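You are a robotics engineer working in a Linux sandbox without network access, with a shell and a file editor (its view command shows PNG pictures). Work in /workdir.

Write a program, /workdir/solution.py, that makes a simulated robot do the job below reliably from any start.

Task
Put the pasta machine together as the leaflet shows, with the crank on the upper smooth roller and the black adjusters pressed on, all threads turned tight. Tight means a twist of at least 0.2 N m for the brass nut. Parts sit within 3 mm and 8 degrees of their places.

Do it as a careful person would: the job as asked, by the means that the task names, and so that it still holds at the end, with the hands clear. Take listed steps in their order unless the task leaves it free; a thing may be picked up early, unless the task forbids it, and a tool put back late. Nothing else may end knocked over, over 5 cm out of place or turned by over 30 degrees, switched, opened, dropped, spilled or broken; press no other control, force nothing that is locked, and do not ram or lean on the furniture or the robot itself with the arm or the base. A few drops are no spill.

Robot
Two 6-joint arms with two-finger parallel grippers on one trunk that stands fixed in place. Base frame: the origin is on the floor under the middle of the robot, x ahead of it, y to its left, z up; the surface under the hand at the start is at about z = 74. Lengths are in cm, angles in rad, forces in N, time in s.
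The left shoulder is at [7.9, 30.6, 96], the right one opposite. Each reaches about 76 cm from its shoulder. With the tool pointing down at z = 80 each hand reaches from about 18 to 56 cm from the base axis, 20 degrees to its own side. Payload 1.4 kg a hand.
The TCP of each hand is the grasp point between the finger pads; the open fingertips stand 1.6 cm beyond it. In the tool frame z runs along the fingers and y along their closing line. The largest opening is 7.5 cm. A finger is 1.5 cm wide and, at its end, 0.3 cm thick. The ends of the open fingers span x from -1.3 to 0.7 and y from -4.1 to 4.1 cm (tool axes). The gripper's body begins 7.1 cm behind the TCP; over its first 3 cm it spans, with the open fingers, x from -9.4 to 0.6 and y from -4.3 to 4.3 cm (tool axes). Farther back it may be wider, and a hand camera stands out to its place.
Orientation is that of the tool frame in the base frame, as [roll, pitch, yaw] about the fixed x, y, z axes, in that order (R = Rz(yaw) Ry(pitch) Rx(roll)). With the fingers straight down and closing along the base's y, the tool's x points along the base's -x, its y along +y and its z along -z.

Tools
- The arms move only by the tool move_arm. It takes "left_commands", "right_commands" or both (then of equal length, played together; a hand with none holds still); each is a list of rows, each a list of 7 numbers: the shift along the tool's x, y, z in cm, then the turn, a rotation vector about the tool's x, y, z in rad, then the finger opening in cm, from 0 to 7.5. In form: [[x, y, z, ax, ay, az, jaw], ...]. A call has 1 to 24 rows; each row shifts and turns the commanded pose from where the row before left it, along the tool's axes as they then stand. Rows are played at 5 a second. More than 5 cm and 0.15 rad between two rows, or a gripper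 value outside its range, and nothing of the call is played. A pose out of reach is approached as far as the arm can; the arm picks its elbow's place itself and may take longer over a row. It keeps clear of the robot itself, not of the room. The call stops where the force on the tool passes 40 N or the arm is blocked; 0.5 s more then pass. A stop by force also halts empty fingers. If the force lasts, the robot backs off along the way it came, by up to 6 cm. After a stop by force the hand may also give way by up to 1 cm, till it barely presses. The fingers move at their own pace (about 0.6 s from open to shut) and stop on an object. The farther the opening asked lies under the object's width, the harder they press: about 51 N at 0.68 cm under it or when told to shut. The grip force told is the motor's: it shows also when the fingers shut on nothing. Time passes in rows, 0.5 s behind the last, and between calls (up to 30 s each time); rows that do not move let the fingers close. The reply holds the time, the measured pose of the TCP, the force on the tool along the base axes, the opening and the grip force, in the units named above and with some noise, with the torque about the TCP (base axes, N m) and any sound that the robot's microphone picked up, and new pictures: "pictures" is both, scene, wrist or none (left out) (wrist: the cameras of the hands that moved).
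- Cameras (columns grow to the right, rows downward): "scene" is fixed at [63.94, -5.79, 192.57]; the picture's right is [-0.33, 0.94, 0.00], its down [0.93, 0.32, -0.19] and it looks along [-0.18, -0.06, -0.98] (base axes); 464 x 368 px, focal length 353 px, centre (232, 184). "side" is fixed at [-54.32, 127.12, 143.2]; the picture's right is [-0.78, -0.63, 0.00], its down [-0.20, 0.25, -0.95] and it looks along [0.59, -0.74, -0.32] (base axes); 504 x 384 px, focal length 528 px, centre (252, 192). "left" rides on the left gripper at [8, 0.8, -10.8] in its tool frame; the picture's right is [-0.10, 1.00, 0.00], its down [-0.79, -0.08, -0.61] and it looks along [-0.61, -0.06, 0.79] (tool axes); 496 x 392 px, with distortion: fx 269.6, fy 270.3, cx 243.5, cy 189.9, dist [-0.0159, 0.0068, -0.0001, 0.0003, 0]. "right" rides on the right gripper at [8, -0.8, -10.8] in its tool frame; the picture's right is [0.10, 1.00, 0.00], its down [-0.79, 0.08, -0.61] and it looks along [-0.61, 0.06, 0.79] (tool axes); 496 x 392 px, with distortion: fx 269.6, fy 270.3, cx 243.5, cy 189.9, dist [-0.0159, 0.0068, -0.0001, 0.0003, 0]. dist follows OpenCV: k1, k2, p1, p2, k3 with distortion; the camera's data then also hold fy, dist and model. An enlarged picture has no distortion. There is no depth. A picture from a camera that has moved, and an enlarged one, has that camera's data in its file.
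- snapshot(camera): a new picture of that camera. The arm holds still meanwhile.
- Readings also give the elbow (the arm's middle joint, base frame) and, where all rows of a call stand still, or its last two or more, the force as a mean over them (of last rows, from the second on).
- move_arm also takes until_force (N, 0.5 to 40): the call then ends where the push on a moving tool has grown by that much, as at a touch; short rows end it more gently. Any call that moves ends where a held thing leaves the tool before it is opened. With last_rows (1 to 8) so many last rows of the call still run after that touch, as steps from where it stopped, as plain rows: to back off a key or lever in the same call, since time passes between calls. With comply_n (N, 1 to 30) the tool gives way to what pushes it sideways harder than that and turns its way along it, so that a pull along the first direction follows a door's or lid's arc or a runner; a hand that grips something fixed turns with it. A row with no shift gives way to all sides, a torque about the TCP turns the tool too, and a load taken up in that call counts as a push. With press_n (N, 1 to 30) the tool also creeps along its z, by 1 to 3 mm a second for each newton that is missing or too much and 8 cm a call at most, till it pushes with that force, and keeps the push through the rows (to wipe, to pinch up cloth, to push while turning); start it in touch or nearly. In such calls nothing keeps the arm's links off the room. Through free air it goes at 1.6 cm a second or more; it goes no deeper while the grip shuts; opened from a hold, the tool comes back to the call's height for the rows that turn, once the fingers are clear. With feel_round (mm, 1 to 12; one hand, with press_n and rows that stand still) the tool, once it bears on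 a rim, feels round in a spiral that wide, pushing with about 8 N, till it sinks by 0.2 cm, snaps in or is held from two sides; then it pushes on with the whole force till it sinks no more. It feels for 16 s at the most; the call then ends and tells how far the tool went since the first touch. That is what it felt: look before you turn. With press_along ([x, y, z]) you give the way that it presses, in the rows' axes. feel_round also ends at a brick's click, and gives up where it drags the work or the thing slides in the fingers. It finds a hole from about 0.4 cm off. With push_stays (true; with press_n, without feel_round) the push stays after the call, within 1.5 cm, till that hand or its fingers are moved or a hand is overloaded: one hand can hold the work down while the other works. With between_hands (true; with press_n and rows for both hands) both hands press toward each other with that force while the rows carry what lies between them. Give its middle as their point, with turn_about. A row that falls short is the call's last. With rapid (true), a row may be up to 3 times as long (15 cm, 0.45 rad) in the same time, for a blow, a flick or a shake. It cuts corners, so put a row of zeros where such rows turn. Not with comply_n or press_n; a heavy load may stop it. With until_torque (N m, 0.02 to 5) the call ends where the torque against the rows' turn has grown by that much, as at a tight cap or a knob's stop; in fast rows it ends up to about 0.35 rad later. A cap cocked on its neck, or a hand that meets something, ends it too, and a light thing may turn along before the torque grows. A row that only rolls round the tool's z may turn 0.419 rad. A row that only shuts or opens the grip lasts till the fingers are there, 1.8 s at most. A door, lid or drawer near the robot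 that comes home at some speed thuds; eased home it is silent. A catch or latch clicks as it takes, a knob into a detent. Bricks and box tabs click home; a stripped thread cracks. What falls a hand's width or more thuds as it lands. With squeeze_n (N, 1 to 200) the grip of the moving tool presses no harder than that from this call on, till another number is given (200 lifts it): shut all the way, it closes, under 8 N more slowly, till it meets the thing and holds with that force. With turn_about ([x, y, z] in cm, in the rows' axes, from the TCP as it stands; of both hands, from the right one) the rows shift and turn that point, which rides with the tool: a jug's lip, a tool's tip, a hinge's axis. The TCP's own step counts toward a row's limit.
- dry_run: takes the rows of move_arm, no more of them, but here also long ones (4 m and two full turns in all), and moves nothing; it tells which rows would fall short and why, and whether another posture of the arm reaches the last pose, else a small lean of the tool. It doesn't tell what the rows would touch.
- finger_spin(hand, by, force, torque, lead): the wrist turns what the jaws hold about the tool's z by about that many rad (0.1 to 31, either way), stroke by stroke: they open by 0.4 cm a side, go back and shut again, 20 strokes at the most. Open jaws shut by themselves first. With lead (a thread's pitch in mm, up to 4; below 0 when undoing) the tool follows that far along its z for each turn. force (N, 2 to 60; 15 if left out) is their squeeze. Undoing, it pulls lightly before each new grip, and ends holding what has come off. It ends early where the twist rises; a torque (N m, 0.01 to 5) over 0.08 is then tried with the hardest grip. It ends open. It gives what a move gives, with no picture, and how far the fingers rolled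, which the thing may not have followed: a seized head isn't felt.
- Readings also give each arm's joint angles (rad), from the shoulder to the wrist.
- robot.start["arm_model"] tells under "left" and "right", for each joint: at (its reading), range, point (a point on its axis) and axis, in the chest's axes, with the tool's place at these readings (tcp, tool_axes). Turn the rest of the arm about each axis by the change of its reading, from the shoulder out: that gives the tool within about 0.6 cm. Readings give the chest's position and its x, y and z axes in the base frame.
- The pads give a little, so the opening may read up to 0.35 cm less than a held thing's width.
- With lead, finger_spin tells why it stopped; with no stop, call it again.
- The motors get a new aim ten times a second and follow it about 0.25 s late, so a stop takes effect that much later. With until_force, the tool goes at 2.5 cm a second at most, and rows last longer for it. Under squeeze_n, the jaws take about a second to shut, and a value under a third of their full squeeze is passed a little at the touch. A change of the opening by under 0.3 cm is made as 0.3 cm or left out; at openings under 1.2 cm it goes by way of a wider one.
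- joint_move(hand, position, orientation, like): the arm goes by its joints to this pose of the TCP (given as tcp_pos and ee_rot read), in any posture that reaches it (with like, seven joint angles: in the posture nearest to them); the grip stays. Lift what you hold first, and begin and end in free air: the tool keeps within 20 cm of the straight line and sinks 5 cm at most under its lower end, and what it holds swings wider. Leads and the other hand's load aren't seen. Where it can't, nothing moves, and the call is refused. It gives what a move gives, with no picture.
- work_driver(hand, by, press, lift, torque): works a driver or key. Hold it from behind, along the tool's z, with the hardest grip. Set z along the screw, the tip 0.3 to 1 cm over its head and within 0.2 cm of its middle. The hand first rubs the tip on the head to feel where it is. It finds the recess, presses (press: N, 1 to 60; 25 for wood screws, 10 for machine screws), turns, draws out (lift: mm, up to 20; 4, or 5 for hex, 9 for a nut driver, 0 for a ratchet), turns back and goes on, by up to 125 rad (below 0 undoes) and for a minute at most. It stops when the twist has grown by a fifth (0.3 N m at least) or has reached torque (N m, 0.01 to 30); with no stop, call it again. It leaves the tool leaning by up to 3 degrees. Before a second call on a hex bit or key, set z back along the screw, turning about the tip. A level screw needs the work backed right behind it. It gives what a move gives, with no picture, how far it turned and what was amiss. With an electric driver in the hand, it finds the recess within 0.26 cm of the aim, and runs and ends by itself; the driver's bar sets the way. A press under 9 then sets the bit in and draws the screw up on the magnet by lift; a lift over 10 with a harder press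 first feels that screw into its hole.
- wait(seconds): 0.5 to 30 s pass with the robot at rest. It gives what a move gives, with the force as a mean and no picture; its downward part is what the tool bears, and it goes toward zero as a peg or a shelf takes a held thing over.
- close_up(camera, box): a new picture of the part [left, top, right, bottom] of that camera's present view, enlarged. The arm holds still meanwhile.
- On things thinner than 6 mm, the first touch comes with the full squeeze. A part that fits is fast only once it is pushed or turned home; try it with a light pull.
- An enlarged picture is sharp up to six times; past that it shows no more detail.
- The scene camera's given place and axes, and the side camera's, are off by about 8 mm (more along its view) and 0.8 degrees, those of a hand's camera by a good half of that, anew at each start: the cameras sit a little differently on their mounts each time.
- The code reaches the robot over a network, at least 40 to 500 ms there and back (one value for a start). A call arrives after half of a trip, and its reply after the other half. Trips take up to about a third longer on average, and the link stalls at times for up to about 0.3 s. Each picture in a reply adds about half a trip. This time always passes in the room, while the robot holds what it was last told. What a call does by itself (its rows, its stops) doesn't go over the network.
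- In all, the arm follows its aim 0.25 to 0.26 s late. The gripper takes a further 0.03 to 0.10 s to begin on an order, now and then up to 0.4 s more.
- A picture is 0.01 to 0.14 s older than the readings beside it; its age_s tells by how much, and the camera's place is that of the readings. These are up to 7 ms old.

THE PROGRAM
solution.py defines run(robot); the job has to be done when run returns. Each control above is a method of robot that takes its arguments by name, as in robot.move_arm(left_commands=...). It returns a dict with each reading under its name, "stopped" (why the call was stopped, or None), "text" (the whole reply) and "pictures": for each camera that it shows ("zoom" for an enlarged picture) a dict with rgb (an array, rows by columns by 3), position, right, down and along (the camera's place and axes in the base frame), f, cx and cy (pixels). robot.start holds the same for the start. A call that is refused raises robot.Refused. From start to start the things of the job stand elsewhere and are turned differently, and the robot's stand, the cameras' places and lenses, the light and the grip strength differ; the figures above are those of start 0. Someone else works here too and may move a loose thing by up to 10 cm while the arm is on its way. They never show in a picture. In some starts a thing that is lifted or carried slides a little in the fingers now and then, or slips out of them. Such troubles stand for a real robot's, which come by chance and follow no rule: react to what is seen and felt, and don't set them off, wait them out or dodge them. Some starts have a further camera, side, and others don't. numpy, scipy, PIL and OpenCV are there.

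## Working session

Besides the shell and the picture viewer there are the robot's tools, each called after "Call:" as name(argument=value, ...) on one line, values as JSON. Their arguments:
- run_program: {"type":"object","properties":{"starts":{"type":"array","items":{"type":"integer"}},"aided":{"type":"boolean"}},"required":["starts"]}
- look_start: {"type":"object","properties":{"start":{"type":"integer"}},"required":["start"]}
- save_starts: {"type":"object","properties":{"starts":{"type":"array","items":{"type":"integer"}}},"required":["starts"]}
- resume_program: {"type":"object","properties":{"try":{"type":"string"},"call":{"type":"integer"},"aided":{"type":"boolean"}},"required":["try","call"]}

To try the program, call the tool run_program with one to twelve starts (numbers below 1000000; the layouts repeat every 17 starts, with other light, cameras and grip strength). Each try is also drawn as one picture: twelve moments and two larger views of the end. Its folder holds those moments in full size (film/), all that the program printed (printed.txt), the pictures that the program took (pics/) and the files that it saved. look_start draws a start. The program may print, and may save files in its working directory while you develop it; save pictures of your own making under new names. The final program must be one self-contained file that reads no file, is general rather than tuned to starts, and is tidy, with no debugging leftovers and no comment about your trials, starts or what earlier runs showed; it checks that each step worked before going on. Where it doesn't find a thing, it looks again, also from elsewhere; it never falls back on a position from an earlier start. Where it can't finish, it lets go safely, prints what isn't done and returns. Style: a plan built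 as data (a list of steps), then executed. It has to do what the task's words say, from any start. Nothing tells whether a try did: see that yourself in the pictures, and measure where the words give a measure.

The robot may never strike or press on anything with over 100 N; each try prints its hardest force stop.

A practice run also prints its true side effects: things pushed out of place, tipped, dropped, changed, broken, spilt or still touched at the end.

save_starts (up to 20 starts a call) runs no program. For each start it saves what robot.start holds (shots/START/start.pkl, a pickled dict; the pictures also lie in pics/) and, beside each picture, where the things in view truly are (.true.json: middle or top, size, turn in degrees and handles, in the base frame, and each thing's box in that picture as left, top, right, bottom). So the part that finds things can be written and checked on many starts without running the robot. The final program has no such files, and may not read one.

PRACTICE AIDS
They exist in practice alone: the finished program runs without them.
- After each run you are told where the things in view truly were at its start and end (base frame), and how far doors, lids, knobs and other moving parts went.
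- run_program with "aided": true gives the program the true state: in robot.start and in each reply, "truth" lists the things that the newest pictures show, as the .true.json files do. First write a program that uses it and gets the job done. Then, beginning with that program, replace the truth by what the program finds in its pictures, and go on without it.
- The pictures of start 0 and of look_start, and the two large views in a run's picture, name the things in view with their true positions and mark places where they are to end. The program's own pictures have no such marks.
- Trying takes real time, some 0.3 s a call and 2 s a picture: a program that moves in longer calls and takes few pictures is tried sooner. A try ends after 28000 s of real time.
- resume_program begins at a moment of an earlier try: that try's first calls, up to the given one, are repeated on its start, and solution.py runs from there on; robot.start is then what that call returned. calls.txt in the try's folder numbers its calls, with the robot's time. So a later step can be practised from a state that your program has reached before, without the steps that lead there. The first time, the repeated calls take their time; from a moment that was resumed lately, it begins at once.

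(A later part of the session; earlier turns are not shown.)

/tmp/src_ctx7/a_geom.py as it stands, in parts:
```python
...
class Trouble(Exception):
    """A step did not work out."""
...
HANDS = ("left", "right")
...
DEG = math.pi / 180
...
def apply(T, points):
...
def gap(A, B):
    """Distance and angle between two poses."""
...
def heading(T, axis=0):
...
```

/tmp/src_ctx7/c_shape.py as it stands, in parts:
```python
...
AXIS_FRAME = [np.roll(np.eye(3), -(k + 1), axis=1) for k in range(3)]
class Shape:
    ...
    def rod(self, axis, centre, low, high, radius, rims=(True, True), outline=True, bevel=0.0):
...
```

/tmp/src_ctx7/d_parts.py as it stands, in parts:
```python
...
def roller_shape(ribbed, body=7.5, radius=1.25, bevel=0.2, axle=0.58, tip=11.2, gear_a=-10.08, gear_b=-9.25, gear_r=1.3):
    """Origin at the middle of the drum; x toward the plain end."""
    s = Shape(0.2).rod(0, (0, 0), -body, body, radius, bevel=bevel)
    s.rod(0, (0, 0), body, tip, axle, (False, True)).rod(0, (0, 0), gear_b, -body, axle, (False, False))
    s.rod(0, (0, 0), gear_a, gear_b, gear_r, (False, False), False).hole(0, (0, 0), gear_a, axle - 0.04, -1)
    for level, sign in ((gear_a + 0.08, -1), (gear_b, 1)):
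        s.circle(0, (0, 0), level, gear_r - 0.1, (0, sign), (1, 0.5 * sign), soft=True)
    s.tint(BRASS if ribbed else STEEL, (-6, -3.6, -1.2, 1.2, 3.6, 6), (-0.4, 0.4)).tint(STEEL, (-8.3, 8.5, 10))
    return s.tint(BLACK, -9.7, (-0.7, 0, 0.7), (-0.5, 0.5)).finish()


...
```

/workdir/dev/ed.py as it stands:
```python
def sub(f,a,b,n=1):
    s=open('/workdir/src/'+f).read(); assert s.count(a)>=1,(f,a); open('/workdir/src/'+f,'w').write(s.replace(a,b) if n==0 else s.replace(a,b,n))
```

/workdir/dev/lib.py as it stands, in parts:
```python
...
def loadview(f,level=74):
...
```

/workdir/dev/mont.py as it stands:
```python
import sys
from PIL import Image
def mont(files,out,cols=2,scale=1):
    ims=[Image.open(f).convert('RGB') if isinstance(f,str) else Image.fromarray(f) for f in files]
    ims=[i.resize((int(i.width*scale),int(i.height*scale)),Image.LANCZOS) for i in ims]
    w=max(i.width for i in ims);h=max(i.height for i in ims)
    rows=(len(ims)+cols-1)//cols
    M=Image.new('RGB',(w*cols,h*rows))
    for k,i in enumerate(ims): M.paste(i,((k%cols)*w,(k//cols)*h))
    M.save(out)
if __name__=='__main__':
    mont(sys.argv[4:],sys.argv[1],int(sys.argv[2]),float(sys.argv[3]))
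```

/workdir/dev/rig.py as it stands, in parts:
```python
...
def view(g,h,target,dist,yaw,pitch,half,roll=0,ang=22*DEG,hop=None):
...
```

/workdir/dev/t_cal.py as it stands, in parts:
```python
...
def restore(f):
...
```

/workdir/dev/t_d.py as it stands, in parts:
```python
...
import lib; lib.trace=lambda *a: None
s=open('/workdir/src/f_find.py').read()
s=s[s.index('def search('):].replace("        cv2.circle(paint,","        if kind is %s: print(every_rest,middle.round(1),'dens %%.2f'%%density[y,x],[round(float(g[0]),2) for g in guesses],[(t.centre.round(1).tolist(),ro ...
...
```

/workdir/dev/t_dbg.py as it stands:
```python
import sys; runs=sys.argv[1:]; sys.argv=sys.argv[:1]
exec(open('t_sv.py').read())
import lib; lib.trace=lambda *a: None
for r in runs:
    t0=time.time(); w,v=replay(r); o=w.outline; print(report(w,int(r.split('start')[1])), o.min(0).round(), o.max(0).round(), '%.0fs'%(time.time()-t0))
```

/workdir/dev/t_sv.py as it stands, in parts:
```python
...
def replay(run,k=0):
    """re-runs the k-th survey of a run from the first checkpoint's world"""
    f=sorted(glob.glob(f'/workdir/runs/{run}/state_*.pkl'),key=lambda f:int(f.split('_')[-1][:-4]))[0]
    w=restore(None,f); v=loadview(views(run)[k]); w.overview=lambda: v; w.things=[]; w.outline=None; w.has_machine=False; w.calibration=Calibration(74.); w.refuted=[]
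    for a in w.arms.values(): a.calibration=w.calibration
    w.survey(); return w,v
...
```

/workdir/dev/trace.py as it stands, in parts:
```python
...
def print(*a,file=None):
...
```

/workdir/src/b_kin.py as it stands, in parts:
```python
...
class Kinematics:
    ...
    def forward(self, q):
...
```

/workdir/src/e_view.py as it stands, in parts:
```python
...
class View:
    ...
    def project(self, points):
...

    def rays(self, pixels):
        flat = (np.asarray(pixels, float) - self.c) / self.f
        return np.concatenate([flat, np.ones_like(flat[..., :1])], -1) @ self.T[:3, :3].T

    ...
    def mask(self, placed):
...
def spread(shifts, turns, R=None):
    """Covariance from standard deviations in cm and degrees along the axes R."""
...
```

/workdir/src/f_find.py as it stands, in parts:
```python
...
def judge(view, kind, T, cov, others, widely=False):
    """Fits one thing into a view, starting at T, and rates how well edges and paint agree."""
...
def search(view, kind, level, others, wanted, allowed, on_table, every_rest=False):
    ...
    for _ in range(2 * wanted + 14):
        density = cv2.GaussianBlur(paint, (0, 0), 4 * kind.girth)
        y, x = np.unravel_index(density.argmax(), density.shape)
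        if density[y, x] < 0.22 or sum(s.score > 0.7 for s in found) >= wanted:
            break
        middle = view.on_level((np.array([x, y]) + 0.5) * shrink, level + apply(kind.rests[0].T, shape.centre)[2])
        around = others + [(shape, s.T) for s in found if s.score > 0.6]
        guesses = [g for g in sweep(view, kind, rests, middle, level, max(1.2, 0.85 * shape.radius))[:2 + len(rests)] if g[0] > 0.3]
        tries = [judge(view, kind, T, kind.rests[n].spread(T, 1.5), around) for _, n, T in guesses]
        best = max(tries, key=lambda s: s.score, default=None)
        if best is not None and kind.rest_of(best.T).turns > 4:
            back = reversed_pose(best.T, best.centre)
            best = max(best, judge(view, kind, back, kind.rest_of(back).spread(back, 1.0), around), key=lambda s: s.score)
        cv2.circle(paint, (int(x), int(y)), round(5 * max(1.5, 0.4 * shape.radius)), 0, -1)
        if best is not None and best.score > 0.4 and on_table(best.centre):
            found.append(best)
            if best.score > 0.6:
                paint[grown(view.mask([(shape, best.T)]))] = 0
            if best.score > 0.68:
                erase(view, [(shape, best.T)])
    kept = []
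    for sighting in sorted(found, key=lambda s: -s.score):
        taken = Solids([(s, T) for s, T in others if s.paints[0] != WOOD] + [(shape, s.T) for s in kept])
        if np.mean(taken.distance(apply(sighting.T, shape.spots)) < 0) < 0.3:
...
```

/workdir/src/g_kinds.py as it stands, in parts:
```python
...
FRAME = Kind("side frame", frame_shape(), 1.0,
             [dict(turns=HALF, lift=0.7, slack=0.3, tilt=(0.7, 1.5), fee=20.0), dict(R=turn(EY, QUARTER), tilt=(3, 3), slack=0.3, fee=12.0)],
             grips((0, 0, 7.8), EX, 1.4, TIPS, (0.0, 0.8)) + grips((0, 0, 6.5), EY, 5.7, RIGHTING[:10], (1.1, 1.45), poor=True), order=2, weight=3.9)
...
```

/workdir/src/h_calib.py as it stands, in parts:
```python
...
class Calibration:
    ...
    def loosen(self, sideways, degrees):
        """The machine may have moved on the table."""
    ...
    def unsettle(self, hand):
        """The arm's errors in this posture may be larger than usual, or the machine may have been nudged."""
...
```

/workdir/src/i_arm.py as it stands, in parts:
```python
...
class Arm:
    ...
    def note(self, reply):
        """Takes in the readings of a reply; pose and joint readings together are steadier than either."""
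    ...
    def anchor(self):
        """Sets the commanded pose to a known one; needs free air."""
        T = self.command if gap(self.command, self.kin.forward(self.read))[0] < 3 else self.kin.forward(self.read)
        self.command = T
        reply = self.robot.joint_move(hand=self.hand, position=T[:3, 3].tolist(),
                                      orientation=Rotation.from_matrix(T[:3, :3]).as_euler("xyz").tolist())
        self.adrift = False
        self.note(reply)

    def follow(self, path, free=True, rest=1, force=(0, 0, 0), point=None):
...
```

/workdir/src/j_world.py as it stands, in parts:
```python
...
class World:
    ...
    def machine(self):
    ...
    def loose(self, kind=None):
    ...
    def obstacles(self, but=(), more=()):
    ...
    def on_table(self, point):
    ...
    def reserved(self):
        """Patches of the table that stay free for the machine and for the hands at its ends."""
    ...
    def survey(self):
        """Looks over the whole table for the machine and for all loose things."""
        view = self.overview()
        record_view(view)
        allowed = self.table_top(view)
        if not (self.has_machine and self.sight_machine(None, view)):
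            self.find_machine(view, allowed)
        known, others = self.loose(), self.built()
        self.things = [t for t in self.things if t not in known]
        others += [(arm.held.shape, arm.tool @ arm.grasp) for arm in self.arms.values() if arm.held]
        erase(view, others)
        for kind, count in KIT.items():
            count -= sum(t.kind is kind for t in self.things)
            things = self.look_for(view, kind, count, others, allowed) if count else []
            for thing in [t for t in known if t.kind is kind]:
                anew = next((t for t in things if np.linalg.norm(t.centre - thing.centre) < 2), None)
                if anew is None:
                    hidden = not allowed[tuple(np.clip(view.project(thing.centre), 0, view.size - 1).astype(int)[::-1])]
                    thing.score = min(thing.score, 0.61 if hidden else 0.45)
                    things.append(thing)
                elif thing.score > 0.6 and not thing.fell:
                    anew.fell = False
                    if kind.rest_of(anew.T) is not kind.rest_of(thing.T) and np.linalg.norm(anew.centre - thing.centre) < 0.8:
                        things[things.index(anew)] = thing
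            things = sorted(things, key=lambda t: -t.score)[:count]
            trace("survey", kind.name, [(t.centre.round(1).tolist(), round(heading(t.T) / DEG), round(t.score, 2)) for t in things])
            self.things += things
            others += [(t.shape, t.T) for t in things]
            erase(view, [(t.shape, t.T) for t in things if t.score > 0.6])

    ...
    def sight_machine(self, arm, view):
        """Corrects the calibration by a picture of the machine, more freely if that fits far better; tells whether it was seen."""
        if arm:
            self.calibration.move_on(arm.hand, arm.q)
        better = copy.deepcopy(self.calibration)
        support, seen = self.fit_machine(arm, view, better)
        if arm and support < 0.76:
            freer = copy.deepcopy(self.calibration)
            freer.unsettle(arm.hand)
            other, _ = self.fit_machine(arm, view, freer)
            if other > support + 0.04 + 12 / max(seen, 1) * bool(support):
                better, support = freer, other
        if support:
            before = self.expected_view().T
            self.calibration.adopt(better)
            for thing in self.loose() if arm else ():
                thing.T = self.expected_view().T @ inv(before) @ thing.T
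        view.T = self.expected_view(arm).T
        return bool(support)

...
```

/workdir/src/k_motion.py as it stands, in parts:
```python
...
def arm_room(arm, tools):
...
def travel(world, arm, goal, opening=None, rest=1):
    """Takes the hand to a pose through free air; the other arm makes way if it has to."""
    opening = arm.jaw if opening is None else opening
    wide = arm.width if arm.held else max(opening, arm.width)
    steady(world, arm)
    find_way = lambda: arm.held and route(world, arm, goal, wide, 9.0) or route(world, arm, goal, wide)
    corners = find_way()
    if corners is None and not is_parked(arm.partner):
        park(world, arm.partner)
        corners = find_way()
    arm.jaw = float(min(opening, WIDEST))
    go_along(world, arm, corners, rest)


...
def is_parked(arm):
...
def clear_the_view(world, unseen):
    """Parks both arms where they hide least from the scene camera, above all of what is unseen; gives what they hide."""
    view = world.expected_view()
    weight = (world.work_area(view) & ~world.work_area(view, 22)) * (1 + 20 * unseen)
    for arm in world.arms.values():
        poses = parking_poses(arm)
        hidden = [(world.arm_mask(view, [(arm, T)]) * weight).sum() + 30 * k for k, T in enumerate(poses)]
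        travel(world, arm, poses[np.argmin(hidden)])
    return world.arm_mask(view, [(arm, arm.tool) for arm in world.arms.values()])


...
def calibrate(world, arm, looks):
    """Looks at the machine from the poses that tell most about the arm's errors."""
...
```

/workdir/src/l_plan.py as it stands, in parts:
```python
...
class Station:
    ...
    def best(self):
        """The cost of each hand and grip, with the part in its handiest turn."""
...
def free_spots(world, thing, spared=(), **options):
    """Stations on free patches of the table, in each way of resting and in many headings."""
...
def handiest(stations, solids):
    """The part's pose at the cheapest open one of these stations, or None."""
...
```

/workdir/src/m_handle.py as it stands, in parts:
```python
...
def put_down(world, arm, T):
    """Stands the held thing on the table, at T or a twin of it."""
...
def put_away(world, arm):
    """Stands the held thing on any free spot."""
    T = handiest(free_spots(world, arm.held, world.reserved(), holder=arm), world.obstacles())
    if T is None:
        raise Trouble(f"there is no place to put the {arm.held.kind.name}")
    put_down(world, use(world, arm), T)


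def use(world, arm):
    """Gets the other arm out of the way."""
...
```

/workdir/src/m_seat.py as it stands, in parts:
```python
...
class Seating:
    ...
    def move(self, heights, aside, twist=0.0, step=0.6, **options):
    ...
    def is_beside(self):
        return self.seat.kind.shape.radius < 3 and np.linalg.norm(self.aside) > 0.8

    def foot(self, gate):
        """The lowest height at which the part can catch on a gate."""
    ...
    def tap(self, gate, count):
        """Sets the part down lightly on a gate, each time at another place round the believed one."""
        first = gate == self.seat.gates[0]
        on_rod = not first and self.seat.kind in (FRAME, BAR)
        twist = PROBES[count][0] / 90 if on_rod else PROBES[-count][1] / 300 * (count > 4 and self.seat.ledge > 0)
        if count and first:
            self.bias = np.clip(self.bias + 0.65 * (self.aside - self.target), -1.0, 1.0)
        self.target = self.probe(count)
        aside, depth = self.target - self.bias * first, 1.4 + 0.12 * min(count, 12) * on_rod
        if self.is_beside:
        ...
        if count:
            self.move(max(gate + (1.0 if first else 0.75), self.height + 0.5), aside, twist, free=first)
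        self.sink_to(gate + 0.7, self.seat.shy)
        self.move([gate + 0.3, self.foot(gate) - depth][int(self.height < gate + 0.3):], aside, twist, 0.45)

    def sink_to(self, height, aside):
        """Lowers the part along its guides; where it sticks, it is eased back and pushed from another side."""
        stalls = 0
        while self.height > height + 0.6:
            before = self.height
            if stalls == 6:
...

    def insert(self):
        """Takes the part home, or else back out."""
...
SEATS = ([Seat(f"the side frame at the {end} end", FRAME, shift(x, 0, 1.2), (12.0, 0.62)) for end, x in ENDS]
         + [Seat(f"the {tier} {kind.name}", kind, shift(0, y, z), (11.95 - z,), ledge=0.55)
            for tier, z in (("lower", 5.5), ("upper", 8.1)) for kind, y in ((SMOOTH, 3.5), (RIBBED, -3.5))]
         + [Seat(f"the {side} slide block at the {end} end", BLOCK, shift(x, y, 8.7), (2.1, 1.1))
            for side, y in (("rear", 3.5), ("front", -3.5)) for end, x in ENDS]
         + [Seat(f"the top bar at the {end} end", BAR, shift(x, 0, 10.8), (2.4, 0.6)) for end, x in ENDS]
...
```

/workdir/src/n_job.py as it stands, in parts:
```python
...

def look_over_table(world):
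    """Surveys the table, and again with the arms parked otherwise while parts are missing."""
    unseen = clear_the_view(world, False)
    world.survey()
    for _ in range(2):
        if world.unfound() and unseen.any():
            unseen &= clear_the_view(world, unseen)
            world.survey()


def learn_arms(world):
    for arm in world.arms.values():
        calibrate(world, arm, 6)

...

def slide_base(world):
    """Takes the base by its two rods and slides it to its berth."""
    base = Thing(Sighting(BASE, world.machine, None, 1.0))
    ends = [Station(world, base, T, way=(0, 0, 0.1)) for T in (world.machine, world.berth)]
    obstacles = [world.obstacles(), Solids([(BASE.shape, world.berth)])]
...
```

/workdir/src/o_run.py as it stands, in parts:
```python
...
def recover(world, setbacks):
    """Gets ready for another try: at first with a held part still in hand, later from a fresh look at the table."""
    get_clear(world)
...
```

View /tmp/m.png

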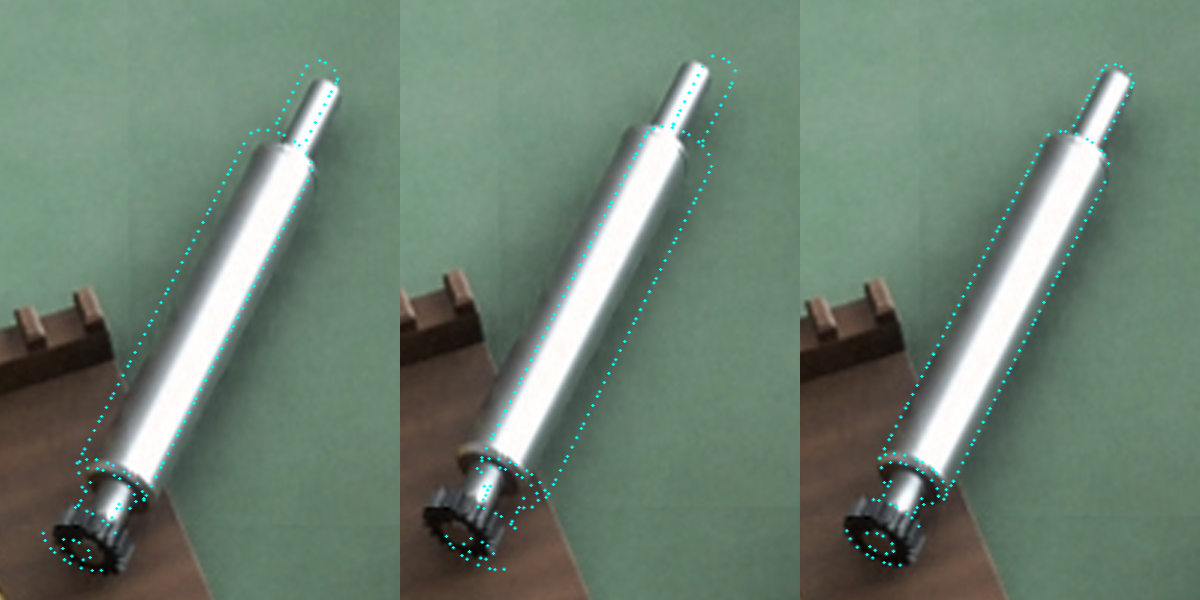

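```bash
cd /workdir; sed -n 1,125p src/c_shape.py
```

```text
# ---------------------------------------------------------------- shapes: solids and the edges a camera sees

TABLE, STEEL, WHITE, BLACK, BRASS, RED, WOOD = range(7)
AXIS_FRAME = [np.roll(np.eye(3), -(k + 1), axis=1) for k in range(3)]


class Shape:
    """A rigid body as boxes and cylinders (for hiding and clearance) and sampled edges (for matching)."""

    def __init__(self, spacing=0.2):
        self.spacing = spacing
        self.solid_list, self.edge_list, self.cones, self.spot_list = [], [], [], []

    def tint(self, paint, x=0.0, y=0.0, z=0.0):
        """A grid of points at which pictures show this paint."""
        grid = np.stack(np.meshgrid(x, y, z, paint), -1).reshape(-1, 4)
        self.spot_list.append(grid.astype(float))
        return self

    def block(self, x, y, z):
        low, high = np.array([x, y, z], float).T
        self.solid_list.append((pose((low + high) / 2), np.abs(high - low) / 2, False))
        return self

    def line(self, a, b, n1, n2, count=None, soft=False):
        """An edge between faces with these normals; a soft (rounded) one shows only against the background."""
        a, b = np.array(a, float), np.array(b, float)
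        count = count or max(1, round(np.linalg.norm(b - a) / self.spacing))
        s = (np.arange(count)[:, None] + 0.5) / count
        rest = np.tile(np.concatenate([unit(b - a), unit(n1), unit(n2), [soft]]), (count, 1))
        self.edge_list.append(np.hstack([a + s * (b - a), rest]))
        return self

    def prism(self, axis, outline, low, high, caps=(True, True), sides=True, soft=False):
        """Edges of a counter-clockwise outline drawn out along an axis."""
        F = AXIS_FRAME[axis]
        points = np.array(outline, float)
        after = np.roll(points, -1, 0)
        normals = [F @ (d[1], -d[0], 0) for d in unit(after - points)]
        for i, (a, b) in enumerate(zip(points, after)):
            for level, sign, shown in zip((low, high), (-1, 1), caps):
                if shown:
                    self.line(F @ (*a, level), F @ (*b, level), normals[i], sign * F[:, 2], soft=soft)
            if sides:
                self.line(F @ (*a, low), F @ (*a, high), normals[i - 1], normals[i], soft=soft)
        return self

    def box(self, x, y, z, **which):
        self.prism(2, [(x[0], y[0]), (x[1], y[0]), (x[1], y[1]), (x[0], y[1])], *z, **which)
        return self.block(x, y, z)

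    def circle(self, axis, centre, level, radius, n1=(0, 1), n2=(1, 0), soft=False):
        """A rim; the normals of its two faces are given as (radial, axial)."""
        F = AXIS_FRAME[axis]
        count = max(14, round(6 * radius / self.spacing))
        a = np.arange(count) * 2 * math.pi / count
        radial = np.outer(np.cos(a), F[:, 0]) + np.outer(np.sin(a), F[:, 1])
        faces = [unit(n[0] * radial + n[1] * F[:, 2]) for n in (n1, n2)]
        self.edge_list.append(np.hstack([F @ (*centre, level) + radius * radial, np.cross(F[:, 2], radial), *faces,
                                         np.full((count, 1), soft)]))
        return self

    def rod(self, axis, centre, low, high, radius, rims=(True, True), outline=True, bevel=0.0):
        F = AXIS_FRAME[axis]
        self.solid_list.append((pose(F @ (*centre, (low + high) / 2), F), np.array([radius, radius, (high - low) / 2]), True))
        if outline:
            self.cones.append((F @ (*centre, low + bevel), F @ (*centre, high - bevel), radius))
        for level, sign, shown in zip((low, high), (-1, 1), rims):
            if shown and bevel:
                self.circle(axis, centre, level, radius - bevel, (0, sign), (1, sign))
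                self.circle(axis, centre, level - sign * bevel, radius, (1, sign), (1, 0))
            elif shown:
                self.circle(axis, centre, level, radius, (0, sign))
        return self

    def hole(self, axis, centre, level, radius, sign=1):
        return self.circle(axis, centre, level, radius, (0, sign), (0, sign))

    def finish(self):
        self.edges = np.vstack(self.edge_list) if self.edge_list else np.zeros((0, 13))
        spots = np.vstack(self.spot_list or [np.zeros((0, 4))])
        self.spots, self.paints = spots[:, :3], spots[:, 3].astype(int)
        self.frames = np.array([s[0] for s in self.solid_list])
        self.halves = np.array([s[1] for s in self.solid_list])
        self.round = np.array([s[2] for s in self.solid_list])
        ring = np.arange(12) * math.pi / 6
        corners = np.array([(x, y, z) for x in (-1, 1) for y in (-1, 1) for z in (-1, 1)])
        barrel = np.array([(math.cos(a), math.sin(a), z) for a in ring for z in (-1, 1)])
        self.hulls = [apply(T, (barrel if is_round else corners) * half) for T, half, is_round in self.solid_list]
        self.corners = np.vstack(self.hulls)
        self.centre = (self.corners.min(0) + self.corners.max(0)) / 2
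        self.radius = float(np.linalg.norm(self.corners - self.centre, axis=1).max())
        self.outline = self.surface(1.5)
        return self

    def surface(self, spacing):
        """Points over the solids, close enough together for clearance checks."""
        points = []
        for T, half, is_round in self.solid_list:
            grid = np.stack(np.meshgrid(*(np.linspace(-1, 1, 1 + min(20, math.ceil(2 * h / spacing))) for h in half)), -1).reshape(-1, 3)
            grid = grid[np.abs(grid).max(1) == 1]
            if is_round:
                grid[:, :2] /= np.maximum(1, np.hypot(grid[:, :1], grid[:, 1:2]))
            points.append(apply(T, grid * half))
        points = np.vstack(points)
        return points[np.unique(np.round(points / (0.6 * spacing)), axis=0, return_index=True)[1]]

    def contour(self, eye):
        """Points and directions of the edges that face an eye at this place (in the shape's own frame)."""
        sight = unit(eye - self.edges[:, :3])
        facing = np.stack([(sight * self.edges[:, k:k + 3]).sum(1) for k in (6, 9)])
        found = [self.edges[(facing.max(0) > 0.08) & ((facing.min(0) < 0.05) | (self.edges[:, 12] == 0)), :6]]
        for a, b, radius in self.cones:
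            along = unit(b - a)
            across = eye - a - along * ((eye - a) @ along)
            far = np.linalg.norm(across)
            if far > 1.5 * radius:
                count = max(2, round(np.linalg.norm(b - a) / self.spacing))
                axis = a + (np.arange(count)[:, None] + 0.5) / count * (b - a)
                cos = radius / far
                for sign in (-1, 1):
                    offset = radius * (cos * across + sign * math.sqrt(1 - cos * cos) * np.cross(along, across)) / far
                    found.append(np.hstack([axis + offset, np.tile(along, (count, 1))]))
        return np.vstack(found)
```

```bash
cd /workdir/dev; rm -rf /tmp/src_ctx8; cp -r ../src /tmp/src_ctx8; ls ../runs/*/view_*.pkl | cut -d/ -f3 | uniq | tr '\n' ' '; cat lib.py | head -30; ls ../shots | wc -l
```

```text
017_start20 017_start29 018_start20 038_start36 038_start37 038_start38 038_start39 038_start40 038_start41 039_start42 039_start45 039_start46 039_start47 039_start48 039_start51 041_start52 041_start53 041_start54 041_start55 041_start56 041_start57 import glob,pickle,json,sys,os
for _f in sorted(glob.glob('/workdir/src/*.py')):
    exec(compile(open(_f).read(),_f,'exec'),globals())
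np.set_printoptions(precision=3,suppress=True,linewidth=170)
from mont import mont
from PIL import Image
def start(s): return pickle.load(open(f'/workdir/shots/{s}/start.pkl','rb'))
def truth(s):
    T={}
    for f in glob.glob(f'/workdir/shots/{s%17}/pics/*.true.json'):
        for t in json.load(open(f))['things']: T[(t['name'],tuple(t['centre']))]=t
    return [T[k] for k in sorted(T)]
def loadpic(f):
    d=json.load(open(f[:-4]+'.json')); d['rgb']=np.array(Image.open(f).convert('RGB')); return d
def overlay(v,bodies,scale=2,crop=None,gain=1.0):
    im=cv2.resize(np.clip(v.rgb*float(gain),0,255).astype(np.uint8),None,fx=scale,fy=scale,interpolation=cv2.INTER_CUBIC)
    bl=Solids((b.shape,b.T) for b in bodies)
    for b in bodies:
        if not b.matched: continue
        e=v.visible(b.shape,b.T,bl,most=3000)
        for p in (v.project(apply(b.T,e[:,:3]))+.5)*scale-.5:
            cv2.circle(im,(int(p[0]*8),int(p[1]*8)),8,(0,255,255),-1,cv2.LINE_AA,3)
    return im
def rectify(v,T,xr,yr,ppc=40,gain=1.0,grid=1):
    """plane z=0 of T; x to the right, y up"""
    xs=np.arange(xr[0],xr[1],1/ppc); ys=np.arange(yr[1],yr[0],-1/ppc)
    P=np.stack([*np.meshgrid(xs,ys),np.zeros((len(ys),len(xs)))],-1)
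    im=cv2.remap(np.clip(v.rgb*float(gain),0,255).astype(np.uint8),v.project(apply(T,P)).astype(np.float32),None,cv2.INTER_CUBIC)
    o=im.copy()
    for x in np.arange(math.ceil(xr[0]),xr[1],grid):
25
```

```bash
cd /workdir/dev; R=$(ls ../runs/*/view_*.pkl | cut -d/ -f3 | uniq | grep -v ^01 | tr '\n' ' '); echo $R > /tmp/RUNS; (python3 t_dbg.py $R > /tmp/sv_before.txt 2>&1 &) ; sleep 4
python3 - <<'E'
from ed import sub
sub('c_shape.py','''    def rod(self, axis, centre, low, high, radius, rims=(True, True), outline=True, bevel=0.0):
        F = AXIS_FRAME[axis]''','''    def rod(self, axis, centre, low, high, radius, rims=(True, True), outline=1.0, bevel=0.0):
        """A cylinder; outline is how densely its flanks are sampled, less where they show badly."""
        F = AXIS_FRAME[axis]''')
sub('c_shape.py','high - bevel), radius))','high - bevel), radius, outline))')
sub('c_shape.py','for a, b, radius in self.cones:','for a, b, radius, density in self.cones:')
sub('c_shape.py','count = max(2, round(np.linalg.norm(b - a) / self.spacing))\n                axis','count = max(2, round(density * np.linalg.norm(b - a) / self.spacing))\n                axis')
sub('d_parts.py','-body, body, radius, bevel=bevel)','-body, body, radius, outline=0.3, bevel=bevel)')
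sub('d_parts.py','gear_r, (False, False), False)','gear_r, (False, False), 0)')
sub('f_find.py','''        if best is not None and best.score > 0.4 and on_table(best.centre):
            found.append(best)''','''        if best is not None and best.score > 0.4 and on_table(best.centre) and view.marks(allowed, apply(best.T, shape.spots)).mean() > 0.3:
            found.append(best)''')
sub('e_view.py','''    def rays(self, pixels):''','''    def marks(self, mask, points):
        """A mask's values where the picture shows these points."""
        x, y = np.clip(self.project(points), 0, self.size - 1).astype(int).T
        return mask[y, x]

    def rays(self, pixels):''')
sub('j_world.py','''hidden = not allowed[tuple(np.clip(view.project(thing.centre), 0, view.size - 1).astype(int)[::-1])]
                    thing.score = min(thing.score, 0.61 if hidden else 0.45)''','''thing.score = min(thing.score, 0.45 if view.marks(allowed, thing.centre) else 0.61)''')
E
grep -n "rod(.*False)\s*[).]" ../src/d_parts.py | grep -v "(False, False))\|(True, False))" | cut -c1-160; python3 t_dbg.py $R > /tmp/sv_after.txt 2>&1; sleep 5; paste -d'\n' <(cut -d'|' -f1,4,5 /tmp/sv_before.txt) <(cut -d'|' -f1,4,5 /tmp/sv_after.txt) | paste - -; diff <(cut -d'|' -f2,3,6- /tmp/sv_before.txt | sed 's/\[.*//') <(cut -d'|' -f2,3,6- /tmp/sv_after.txt| sed 's/\[.*//') | head -20
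```

```text
Traceback (most recent call last):	Traceback (most recent call last):
  File "/workdir/dev/t_dbg.py", line 5, in <module>	  File "/workdir/dev/t_dbg.py", line 5, in <module>
    t0=time.time(); w,v=replay(r); o=w.outline; print(report(w,int(r.split('start')[1])), o.min(0).round(), o.max(0).round(), '%.0fs'%(time.time()-t0))	    t0=time.time(); w,v=replay(r); o=w.outline; print(report(w,int(r.split('start')[1])), o.min(0).round(), o.max(0).round(), '%.0fs'%(time.time()-t0))
  File "<string>", line 10, in replay	  File "<string>", line 10, in replay
  File "/workdir/src/j_world.py", line 184, in survey	  File "/workdir/src/j_world.py", line 184, in survey
    things = self.look_for(view, kind, count, others, allowed) if count else []	    things = self.look_for(view, kind, count, others, allowed) if count else []
  File "/workdir/src/j_world.py", line 205, in look_for	  File "/workdir/src/j_world.py", line 204, in look_for
    if sum(s.score > 0.6 for s in found) < count or kind in self.fallen:	    if sum(s.score > 0.6 for s in found) < count or kind in self.fallen:
AttributeError: 'World' object has no attribute 'fallen'. Did you mean: 'filled'?	AttributeError: 'World' object has no attribute 'fallen'. Did you mean: 'filled'?
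9c9
<   File "/workdir/src/j_world.py", line 205, in look_for
---
>   File "/workdir/src/j_world.py", line 204, in look_for
```

```bash
cd /workdir/dev; sed -i 's/w.refuted=\[\]/w.refuted=[]; w.fallen=set()/' t_sv.py; sed -i "s#for _f in sorted(glob.glob('/workdir/src/\*.py')):#for _f in sorted(glob.glob(os.environ.get('SRC','/workdir/src')+'/*.py')):#" lib.py; R=$(cat /tmp/RUNS); (SRC=/tmp/src_ctx8 python3 t_dbg.py $R > /tmp/sv_before.txt 2>&1 &) ; python3 t_dbg.py $R > /tmp/sv_after.txt 2>&1; sleep 8; paste -d'\n' <(cut -d'|' -f1,4,5 /tmp/sv_before.txt) <(cut -d'|' -f1,4,5 /tmp/sv_after.txt) | paste - -; diff <(cut -d'|' -f2,3,6- /tmp/sv_before.txt | sed 's/\[.*//') <(cut -d'|' -f2,3,6- /tmp/sv_after.txt| sed 's/\[.*//') | head -20
```

```text
36 |rol 71 70 |rol 81 64 	36 |rol 70 69 |rol 77 63 
37 |rol 68 62 |rol 82 55 	37 |rol 66 62 |rol 74 55 
38 |rol 60 58 |rol 87 71 	38 |rol 70 64 |rol 81 57 
39 |rol 59 53 |rol 73 70 	39 |rol 67 64 |rol 76 68 
40 |rol 75 73 |rol 89 75 	40 |rol 75 60 |rol 82 60 
41 |rol 84 71 |rol 73 73 	41 |rol 81 63 |rol 61 60 
42 |rol 78 76 |rol 80 71 	42 |rol 80 75 |rol 77 43 
45 |rol 71(3.6,2) 70(3.8,1) |rol 77(3.7,1) 67(3.6,2) 	45 |rol 72(3.8,1) 68(3.6,1) |rol 73(3.7,1) 69(3.6,2) 
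46 |rol 79 77 |rol 83 73 	46 |rol 80 77 |rol 79 73 
47 |rol 67 61 |rol 79 66 	47 |rol 66 66 |rol 72 64 
48 |rol 74 71 |rol 75 68 	48 |rol 75 58 |rol 72 71 
51 |rol 66 59 |rol 80 67 	51 |rol 65 61 |rol 74 67 
52 |rol 65 64 |rol 82 44(54.9,-124) 	52 |rol 70 66 |rol 75 56 
53 |rol 69 66 |rol 83 63 	53 |rol 71 69 |rol 78 70 
54 |rol 69 67 |rol 89 77 	54 |rol 75 75 |rol 87 71 
55 |rol 75 64 |rol 76 73 	55 |rol 62 61 |rol 77 69 
56 |rol 66 65 |rol 89 79 	56 |rol 76 75 |rol 85 69 
57 |rol 69 60 |rol 84 70 	57 |rol 67 63 |rol 78 73 
2,7c2,7
< gua 68 |fra 86 86 |bar 87 86 |cra 75 |blo 71 71 67 63 |nut 86 79 |adj 83 71 |rac 69 |rac 54 |rac 77 
< gua 78 |fra 88 83 |bar 87 87 |cra 76 |blo 85 78 77 74 |nut 88 87 |adj 74 59 |rac 87 |rac 77 |rac 83 
< gua 88 |fra 88 87 |bar 83 80 |cra 70 |blo 82 81 80 78 |nut 94 87 |adj 79 77 |rac 78 |rac 78 |rac 80 
< gua 86 |fra 82 80 |bar 94 91 |cra 77 |blo 83 80 78 77 |nut 81 77 |adj 81 72 |rac 76 |rac 60 |rac 92 
< gua 64 |fra 89 81 |bar 89 74 |cra 87 |blo 89 87 86 85 |nut 96 83 |adj 74 70 |rac 75 |rac 77 |rac 87 
< gua 89 |fra 91 90 |bar 94 92 |cra 79 |blo 92 88 85 79 |nut 94 88 |adj 79 78 |rac 60 |rac 71 |rac 72 
---
> gua 68 |fra 86 86 |bar 87 86 |cra 75 |blo 71 71 67 63 |nut 86 79 |adj 83 71 |rac 71 |rac 54 |rac 77 
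> gua 78 |fra 88 83 |bar 87 87 |cra 76 |blo 85 78 77 74 |nut 88 87 |adj 74 59 |rac 85 |rac 77 |rac 83 
> gua 88 |fra 88 87 |bar 83 80 |cra 70 |blo 82 81 80 78 |nut 94 87 |adj 79 77 |rac 79 |rac 78 |rac 80 
> gua 86 |fra 82 80 |bar 94 91 |cra 77 |blo 83 80 78 77 |nut 81 77 |adj 81 72 |rac 83 |rac 60 |rac 92 
> gua 64 |fra 89 81 |bar 89 74 |cra 87 |blo 89 87 86 85 |nut 96 83 |adj 74 70 |rac 73 |rac 77 |rac 87 
> gua 89 |fra 91 90 |bar 94 92 |cra 79 |blo 92 88 85 79 |nut 94 88 |adj 79 78 |rac 83 |rac 71 |rac 72 
9c9
< gua 87 |fra 89 83 |bar 89 79 |cra 75 |blo 89 85 84 80 |nut 82 81 |adj 75 74 |rac 78 |rac 62 |rac 90 
---
> gua 87 |fra 89 83 |bar 89 79 |cra 75 |blo 89 85 84 80 |nut 82 81 |adj 75 74 |rac 77 |rac 62 |rac 90 
11c11
< gua 83 |fra 90 89 |bar 92 91 |cra 79 |blo 87 84 83 79 |nut 93 82 |adj 74 59 |rac 60 |rac 81 |rac 84 
```

```bash
cd /workdir; grep -H "thing .* roller" runs/0*/log.txt | sed 's/runs.//; s/.log.txt:/ /; s/ p[0-9]* t[0-9]* thing//' | awk '{print $1,$2,$3,$6,$NF}' | tr '\n' ';' | cut -c1-3000; echo; for s in $(seq 0 16); do python3 - <<E
import sys; sys.path.insert(0,'dev')
import json,glob
T={}
for f in glob.glob('shots/$s/pics/*.true.json'):
    for t in json.load(open(f))['things']:
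        if 'roller' in t['name'] and t['centre'][2]<76.4: T[t['name']+str(t['centre'])]=1
print($s,list(T))
E
done
```

```text
019_start20 c47 smooth 0.89 76.08];019_start20 c65 ribbed 0.64 76.42];019_start20 c85 smooth 0.79 75.07];019_start20 c87 smooth 0.71 75.08];019_start20 c103 smooth 0.69 74.29];020_start20 c3 smooth 0.62 74.95];020_start20 c5 smooth 0.70 74.82];020_start20 c20 smooth 0.52 76.05];020_start20 c22 smooth 0.47 76.35];021_start20 c3 smooth 0.81 75.28];021_start20 c5 smooth 0.81 75.24];021_start20 c24 ribbed 0.55 76.63];038_start40 c192 smooth 0.80 76.39];038_start40 c217 ribbed 0.80 76.61];038_start40 c235 smooth 0.93 76.39];038_start40 c255 ribbed 0.78 76.91];039_start42 c172 smooth 0.92 76.48];039_start42 c201 smooth 0.92 76.47];039_start42 c223 ribbed 0.78 76.74];039_start42 c241 smooth 0.82 74.34];039_start42 c243 smooth 0.78 74.07];039_start42 c265 smooth 0.82 74.51];039_start42 c267 smooth 0.79 74.33];039_start42 c281 smooth 0.56 75.21];039_start42 c298 ribbed 0.79 76.48];039_start42 c325 ribbed 0.83 ];039_start45 c157 smooth 0.89 76.15];039_start45 c177 ribbed 0.83 76.03];039_start45 c195 smooth 0.66 74.63];039_start45 c197 smooth 0.75 74.79];039_start45 c211 smooth 0.57 74.96];039_start45 c229 ribbed 0.84 76.92];039_start45 c232 ribbed 0.86 76.63];039_start45 c235 ribbed 0.84 76.67];039_start45 c238 ribbed 0.82 ];039_start45 c241 ribbed 0.85 76.74];039_start45 c244 ribbed 0.85 76.47];039_start45 c247 ribbed 0.83 76.61];039_start45 c250 ribbed 0.80 76.62];039_start46 c230 smooth 0.93 76.66];039_start46 c251 ribbed 0.83 76.99];039_start46 c347 smooth 0.78 76.65];039_start46 c367 ribbed 0.75 76.77];039_start51 c185 smooth 0.92 76.49];039_start51 c203 ribbed 0.85 76.67];039_start51 c223 smooth 0.73 75.37];039_start51 c241 smooth 0.93 75.13];039_start51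 c244 smooth 0.79 75.07];039_start51 c246 smooth 0.96 74.98];039_start51 c262 smooth 0.88 75.07];039_start51 c265 smooth 0.88 74.94];039_start51 c268 smooth 0.88 75.03];039_start51 c282 smooth 0.94 75.21];039_start51 c300 ribbed 0.78 76.65];041_start53 c132 smooth 0.87 76.21];041_start53 c151 ribbed 0.83 76.73];041_start53 c168 smooth 0.96 76.33];041_start53 c185 ribbed 0.78 76.48];041_start55 c233 smooth 0.97 76.22];041_start55 c259 ribbed 0.74 76.21];041_start55 c279 smooth 0.87 75.09];041_start55 c296 smooth 0.75 74.91];041_start55 c313 ribbed 0.78 75.15];041_start56 c194 smooth 0.92 ];041_start56 c213 ribbed 0.83 ];041_start56 c233 smooth 0.86 75.17];041_start56 c236 smooth 0.94 75.07];041_start56 c255 smooth 0.75 75.13];041_start56 c274 ribbed 0.77 76.25];

0 ['smooth roller[67.7, 20.7, 75.5]']
1 ['smooth roller[59.0, 50.1, 75.5]']
2 []
3 ['smooth roller[63.4, 46.7, 75.5]']
4 ['ribbed roller[63.4, 20.7, 75.3]', 'smooth roller[54.6, 40.0, 75.5]']
5 ['smooth roller[56.6, 30.7, 75.3]']
6 []
7 ['ribbed roller[62.8, 29.9, 75.3]']
8 ['smooth roller[54.6, 39.8, 75.3]']
9 []
10 ['smooth roller[61.0, 26.9, 75.3]']
11 ['smooth roller[60.7, 29.3, 75.5]']
12 []
13 []
14 ['smooth roller[68.4, 43.5, 75.3]']
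15 ['smooth roller[70.6, 27.7, 75.4]']
16 ['ribbed roller[63.2, 45.6, 75.3]']
```

```bash
cd /workdir/dev; cp /tmp/src_ctx8/c_shape.py /tmp/src_ctx8/d_parts.py ../src/; python3 - <<'E'
from ed import sub
sub('f_find.py','''        tries = [judge(view, kind, T, kind.rests[n].spread(T, 1.5), around) for _, n, T in guesses]
''','''        tries = [judge(view, kind, T, kind.rests[n].spread(T, 1.5), around) for _, n, T in guesses]
        for sighting, (rough, _, _) in zip(tries, guesses):
            sighting.score = max(sighting.score, min(0.55, 0.7 * rough) * (sighting.paint > 0.4))
''')
E
R=$(cat /tmp/RUNS); set -- $R; (python3 t_dbg.py ${@:1:9} > /tmp/sv_a.txt 2>&1 &) ; python3 t_dbg.py ${@:10} > /tmp/sv_b.txt 2>&1; sleep 10; cat /tmp/sv_a.txt /tmp/sv_b.txt > /tmp/sv_after.txt; diff <(sed 's/\[.*//' /tmp/sv_before.txt) <(sed 's/\[.*//' /tmp/sv_after.txt)
```

```text
13c13
< 52 |gua 83 |fra 87 83 |rol 65 64 |rol 82 44(54.9,-124) |bar 91 88 |cra 71 |blo 83 78 76 75 |nut 92 78 |adj 80 71 |rac 73 |rac 62 |rac 86 
---
> 52 |gua 83 |fra 87 83 |rol 65 64 |rol 82 51 |bar 91 88 |cra 71 |blo 83 78 76 75 |nut 92 78 |adj 80 71 |rac 75 |rac 62 |rac 86 
```

```bash
cd /workdir/dev; python3 - <<'E'
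from ed import sub
sub('i_arm.py','''        T = self.command if gap(self.command, self.kin.forward(self.read))[0] < 3 else self.kin.forward(self.read)
        self.command = T
        reply = self.robot.joint_move(hand=self.hand, position=T[:3, 3].tolist(),
                                      orientation=Rotation.from_matrix(T[:3, :3]).as_euler("xyz").tolist())
        self.adrift = False
        self.note(reply)
''','''        here = self.kin.forward(self.read)
        for T in (self.command, here)[int(gap(self.command, here)[0] > 3):]:
            try:
                reply = self.robot.joint_move(hand=self.hand, position=T[:3, 3].tolist(),
                                              orientation=Rotation.from_matrix(T[:3, :3]).as_euler("xyz").tolist())
            except self.robot.Refused:
                continue
            self.command, self.adrift = T, False
            return self.note(reply)
''')
sub('k_motion.py','''        travel(world, arm, poses[np.argmin(hidden)])''','''        travel(world, arm, poses[np.argmin(hidden + 1e9 * (arm_room(arm, np.array(poses)) < 8))])''')
sub('k_motion.py','''    corners = find_way()
    if corners is None and not''','''    corners = find_way() if arm_room(arm, goal)[0] > 4 or is_parked(arm.partner) else None
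    if corners is None and not''')
sub('j_world.py','''        if arm and support < 0.76:
            freer = copy.deepcopy(self.calibration)
            freer.unsettle(arm.hand)
''','''        if support < 0.76:
            freer = copy.deepcopy(self.calibration)
            if arm:
                freer.unsettle(arm.hand)
            else:
                freer.loosen(2.5, 7)
''')
sub('m_seat.py','''        return self.seat.kind.shape.radius < 3 and np.linalg.norm(self.aside) > 0.8''','''        return np.linalg.norm(self.aside) > 0.8''')
sub('m_seat.py','''        self.sink_to(gate + 0.7, self.seat.shy)
        self.move([gate + 0.3, self.foot(gate) - depth][int(self.height < gate + 0.3):], aside, twist, 0.45)''','''        self.sink_to(gate + 0.7, self.seat.shy)
        if first or not self.is_beside:
            self.move([gate + 0.3, self.foot(gate) - depth][int(self.height < gate + 0.3):], aside, twist, 0.45)''')
sub('m_seat.py','''        while self.height > height + 0.6:
            before''','''        while self.height > height + 0.6 and not self.is_beside:
            before''')
sub('m_handle.py','''    """Stands the held thing on any free spot."""
    T = handiest(free_spots(world, arm.held, world.reserved(), holder=arm), world.obstacles())
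    if T is None:
        raise Trouble(f"there is no place to put the {arm.held.kind.name}")
    put_down(world, use(world, arm), T)''','''    """Stands the held thing on any free spot, or else back where it was taken from."""
    for spared in (world.reserved(), ()):
        T = handiest(free_spots(world, arm.held, spared, holder=arm), world.obstacles())
        if T is not None:
            break
    put_down(world, use(world, arm), arm.held.T if T is None else T)''')
sub('n_job.py','''def learn_arms(world):
    for arm in world.arms.values():
        calibrate(world, arm, 6)''','''def learn_arms(world, looks=6):
    for arm in world.arms.values():
        calibrate(world, arm, looks)''')
sub('n_job.py','''        slide_base(world)
        look_over_table(world)
''','''        slide_base(world)
        look_over_table(world)
        learn_arms(world, 2)
''')
sub('o_run.py','''        look_over_table(world)


MOST''','''        look_over_table(world)
    if setbacks > 1:
        for hand in HANDS:
            world.calibration.unsettle(hand)
        learn_arms(world, 2)


MOST''')
sub('o_run.py','''at first with a held part still in hand, later from a fresh look at the table."""''','''at first with a held part still in hand, later from fresh looks at table and machine."""''')
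E
cat > /tmp/t_s.py <<'E'
import sys; sys.path.insert(0,'/workdir/dev'); import os; os.chdir('/workdir/dev')
from t_cal import *
lib.trace=lambda *a: print(*a)
for run,st,vw,seat in (('041_start52',304,449,1),('041_start54',129,457,None)):
    w=restore(f'../runs/{run}/state_{st}.pkl'); v=loadview(f'../runs/{run}/view_{vw}.pkl')
    if seat: t=w.loose(FRAME)[0]; t.seat=SEATS[1].T
    print(w.machine[:3,3],heading(w.machine)/DEG); t0=time.time(); print(w.sight_machine(None,v)); print(w.machine[:3,3],heading(w.machine)/DEG,time.time()-t0)
E
python3 /tmp/t_s.py; grep -h "base" ../runs/041_start5[24]/*.txt | grep -v "STEP\|^c" | head
```

```text
[41.785  3.919 73.751] -99.67278097149186
sight None support 0.65 seen 1113 strain 0.7 [0.019 0.052 0.013] [-0.01   0.005 -0.01 ]
sight None support 0.65 seen 1112 strain 0.0 [-0.104  0.124 -0.002] [-0.008 -0.    -0.202]
True
[41.783  3.912 73.751] -99.66695384558969 1.658332109451294
[43.361  3.291 73.75 ] -92.52578162461803
sight None support 0.18 seen 873 strain 0.1 [ 0.008 -0.011 -0.001] [ 0.002 -0.002 -0.005]
sight None support 0.87 seen 880 strain 4.2 [-0.655 -6.97  -0.045] [-0.034 -0.038 10.527]
True
[40.394  5.024 73.75 ] -103.05760383730717 1.6961257457733154
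bring the base within reach: the adjuster slipped out of the fingers
```

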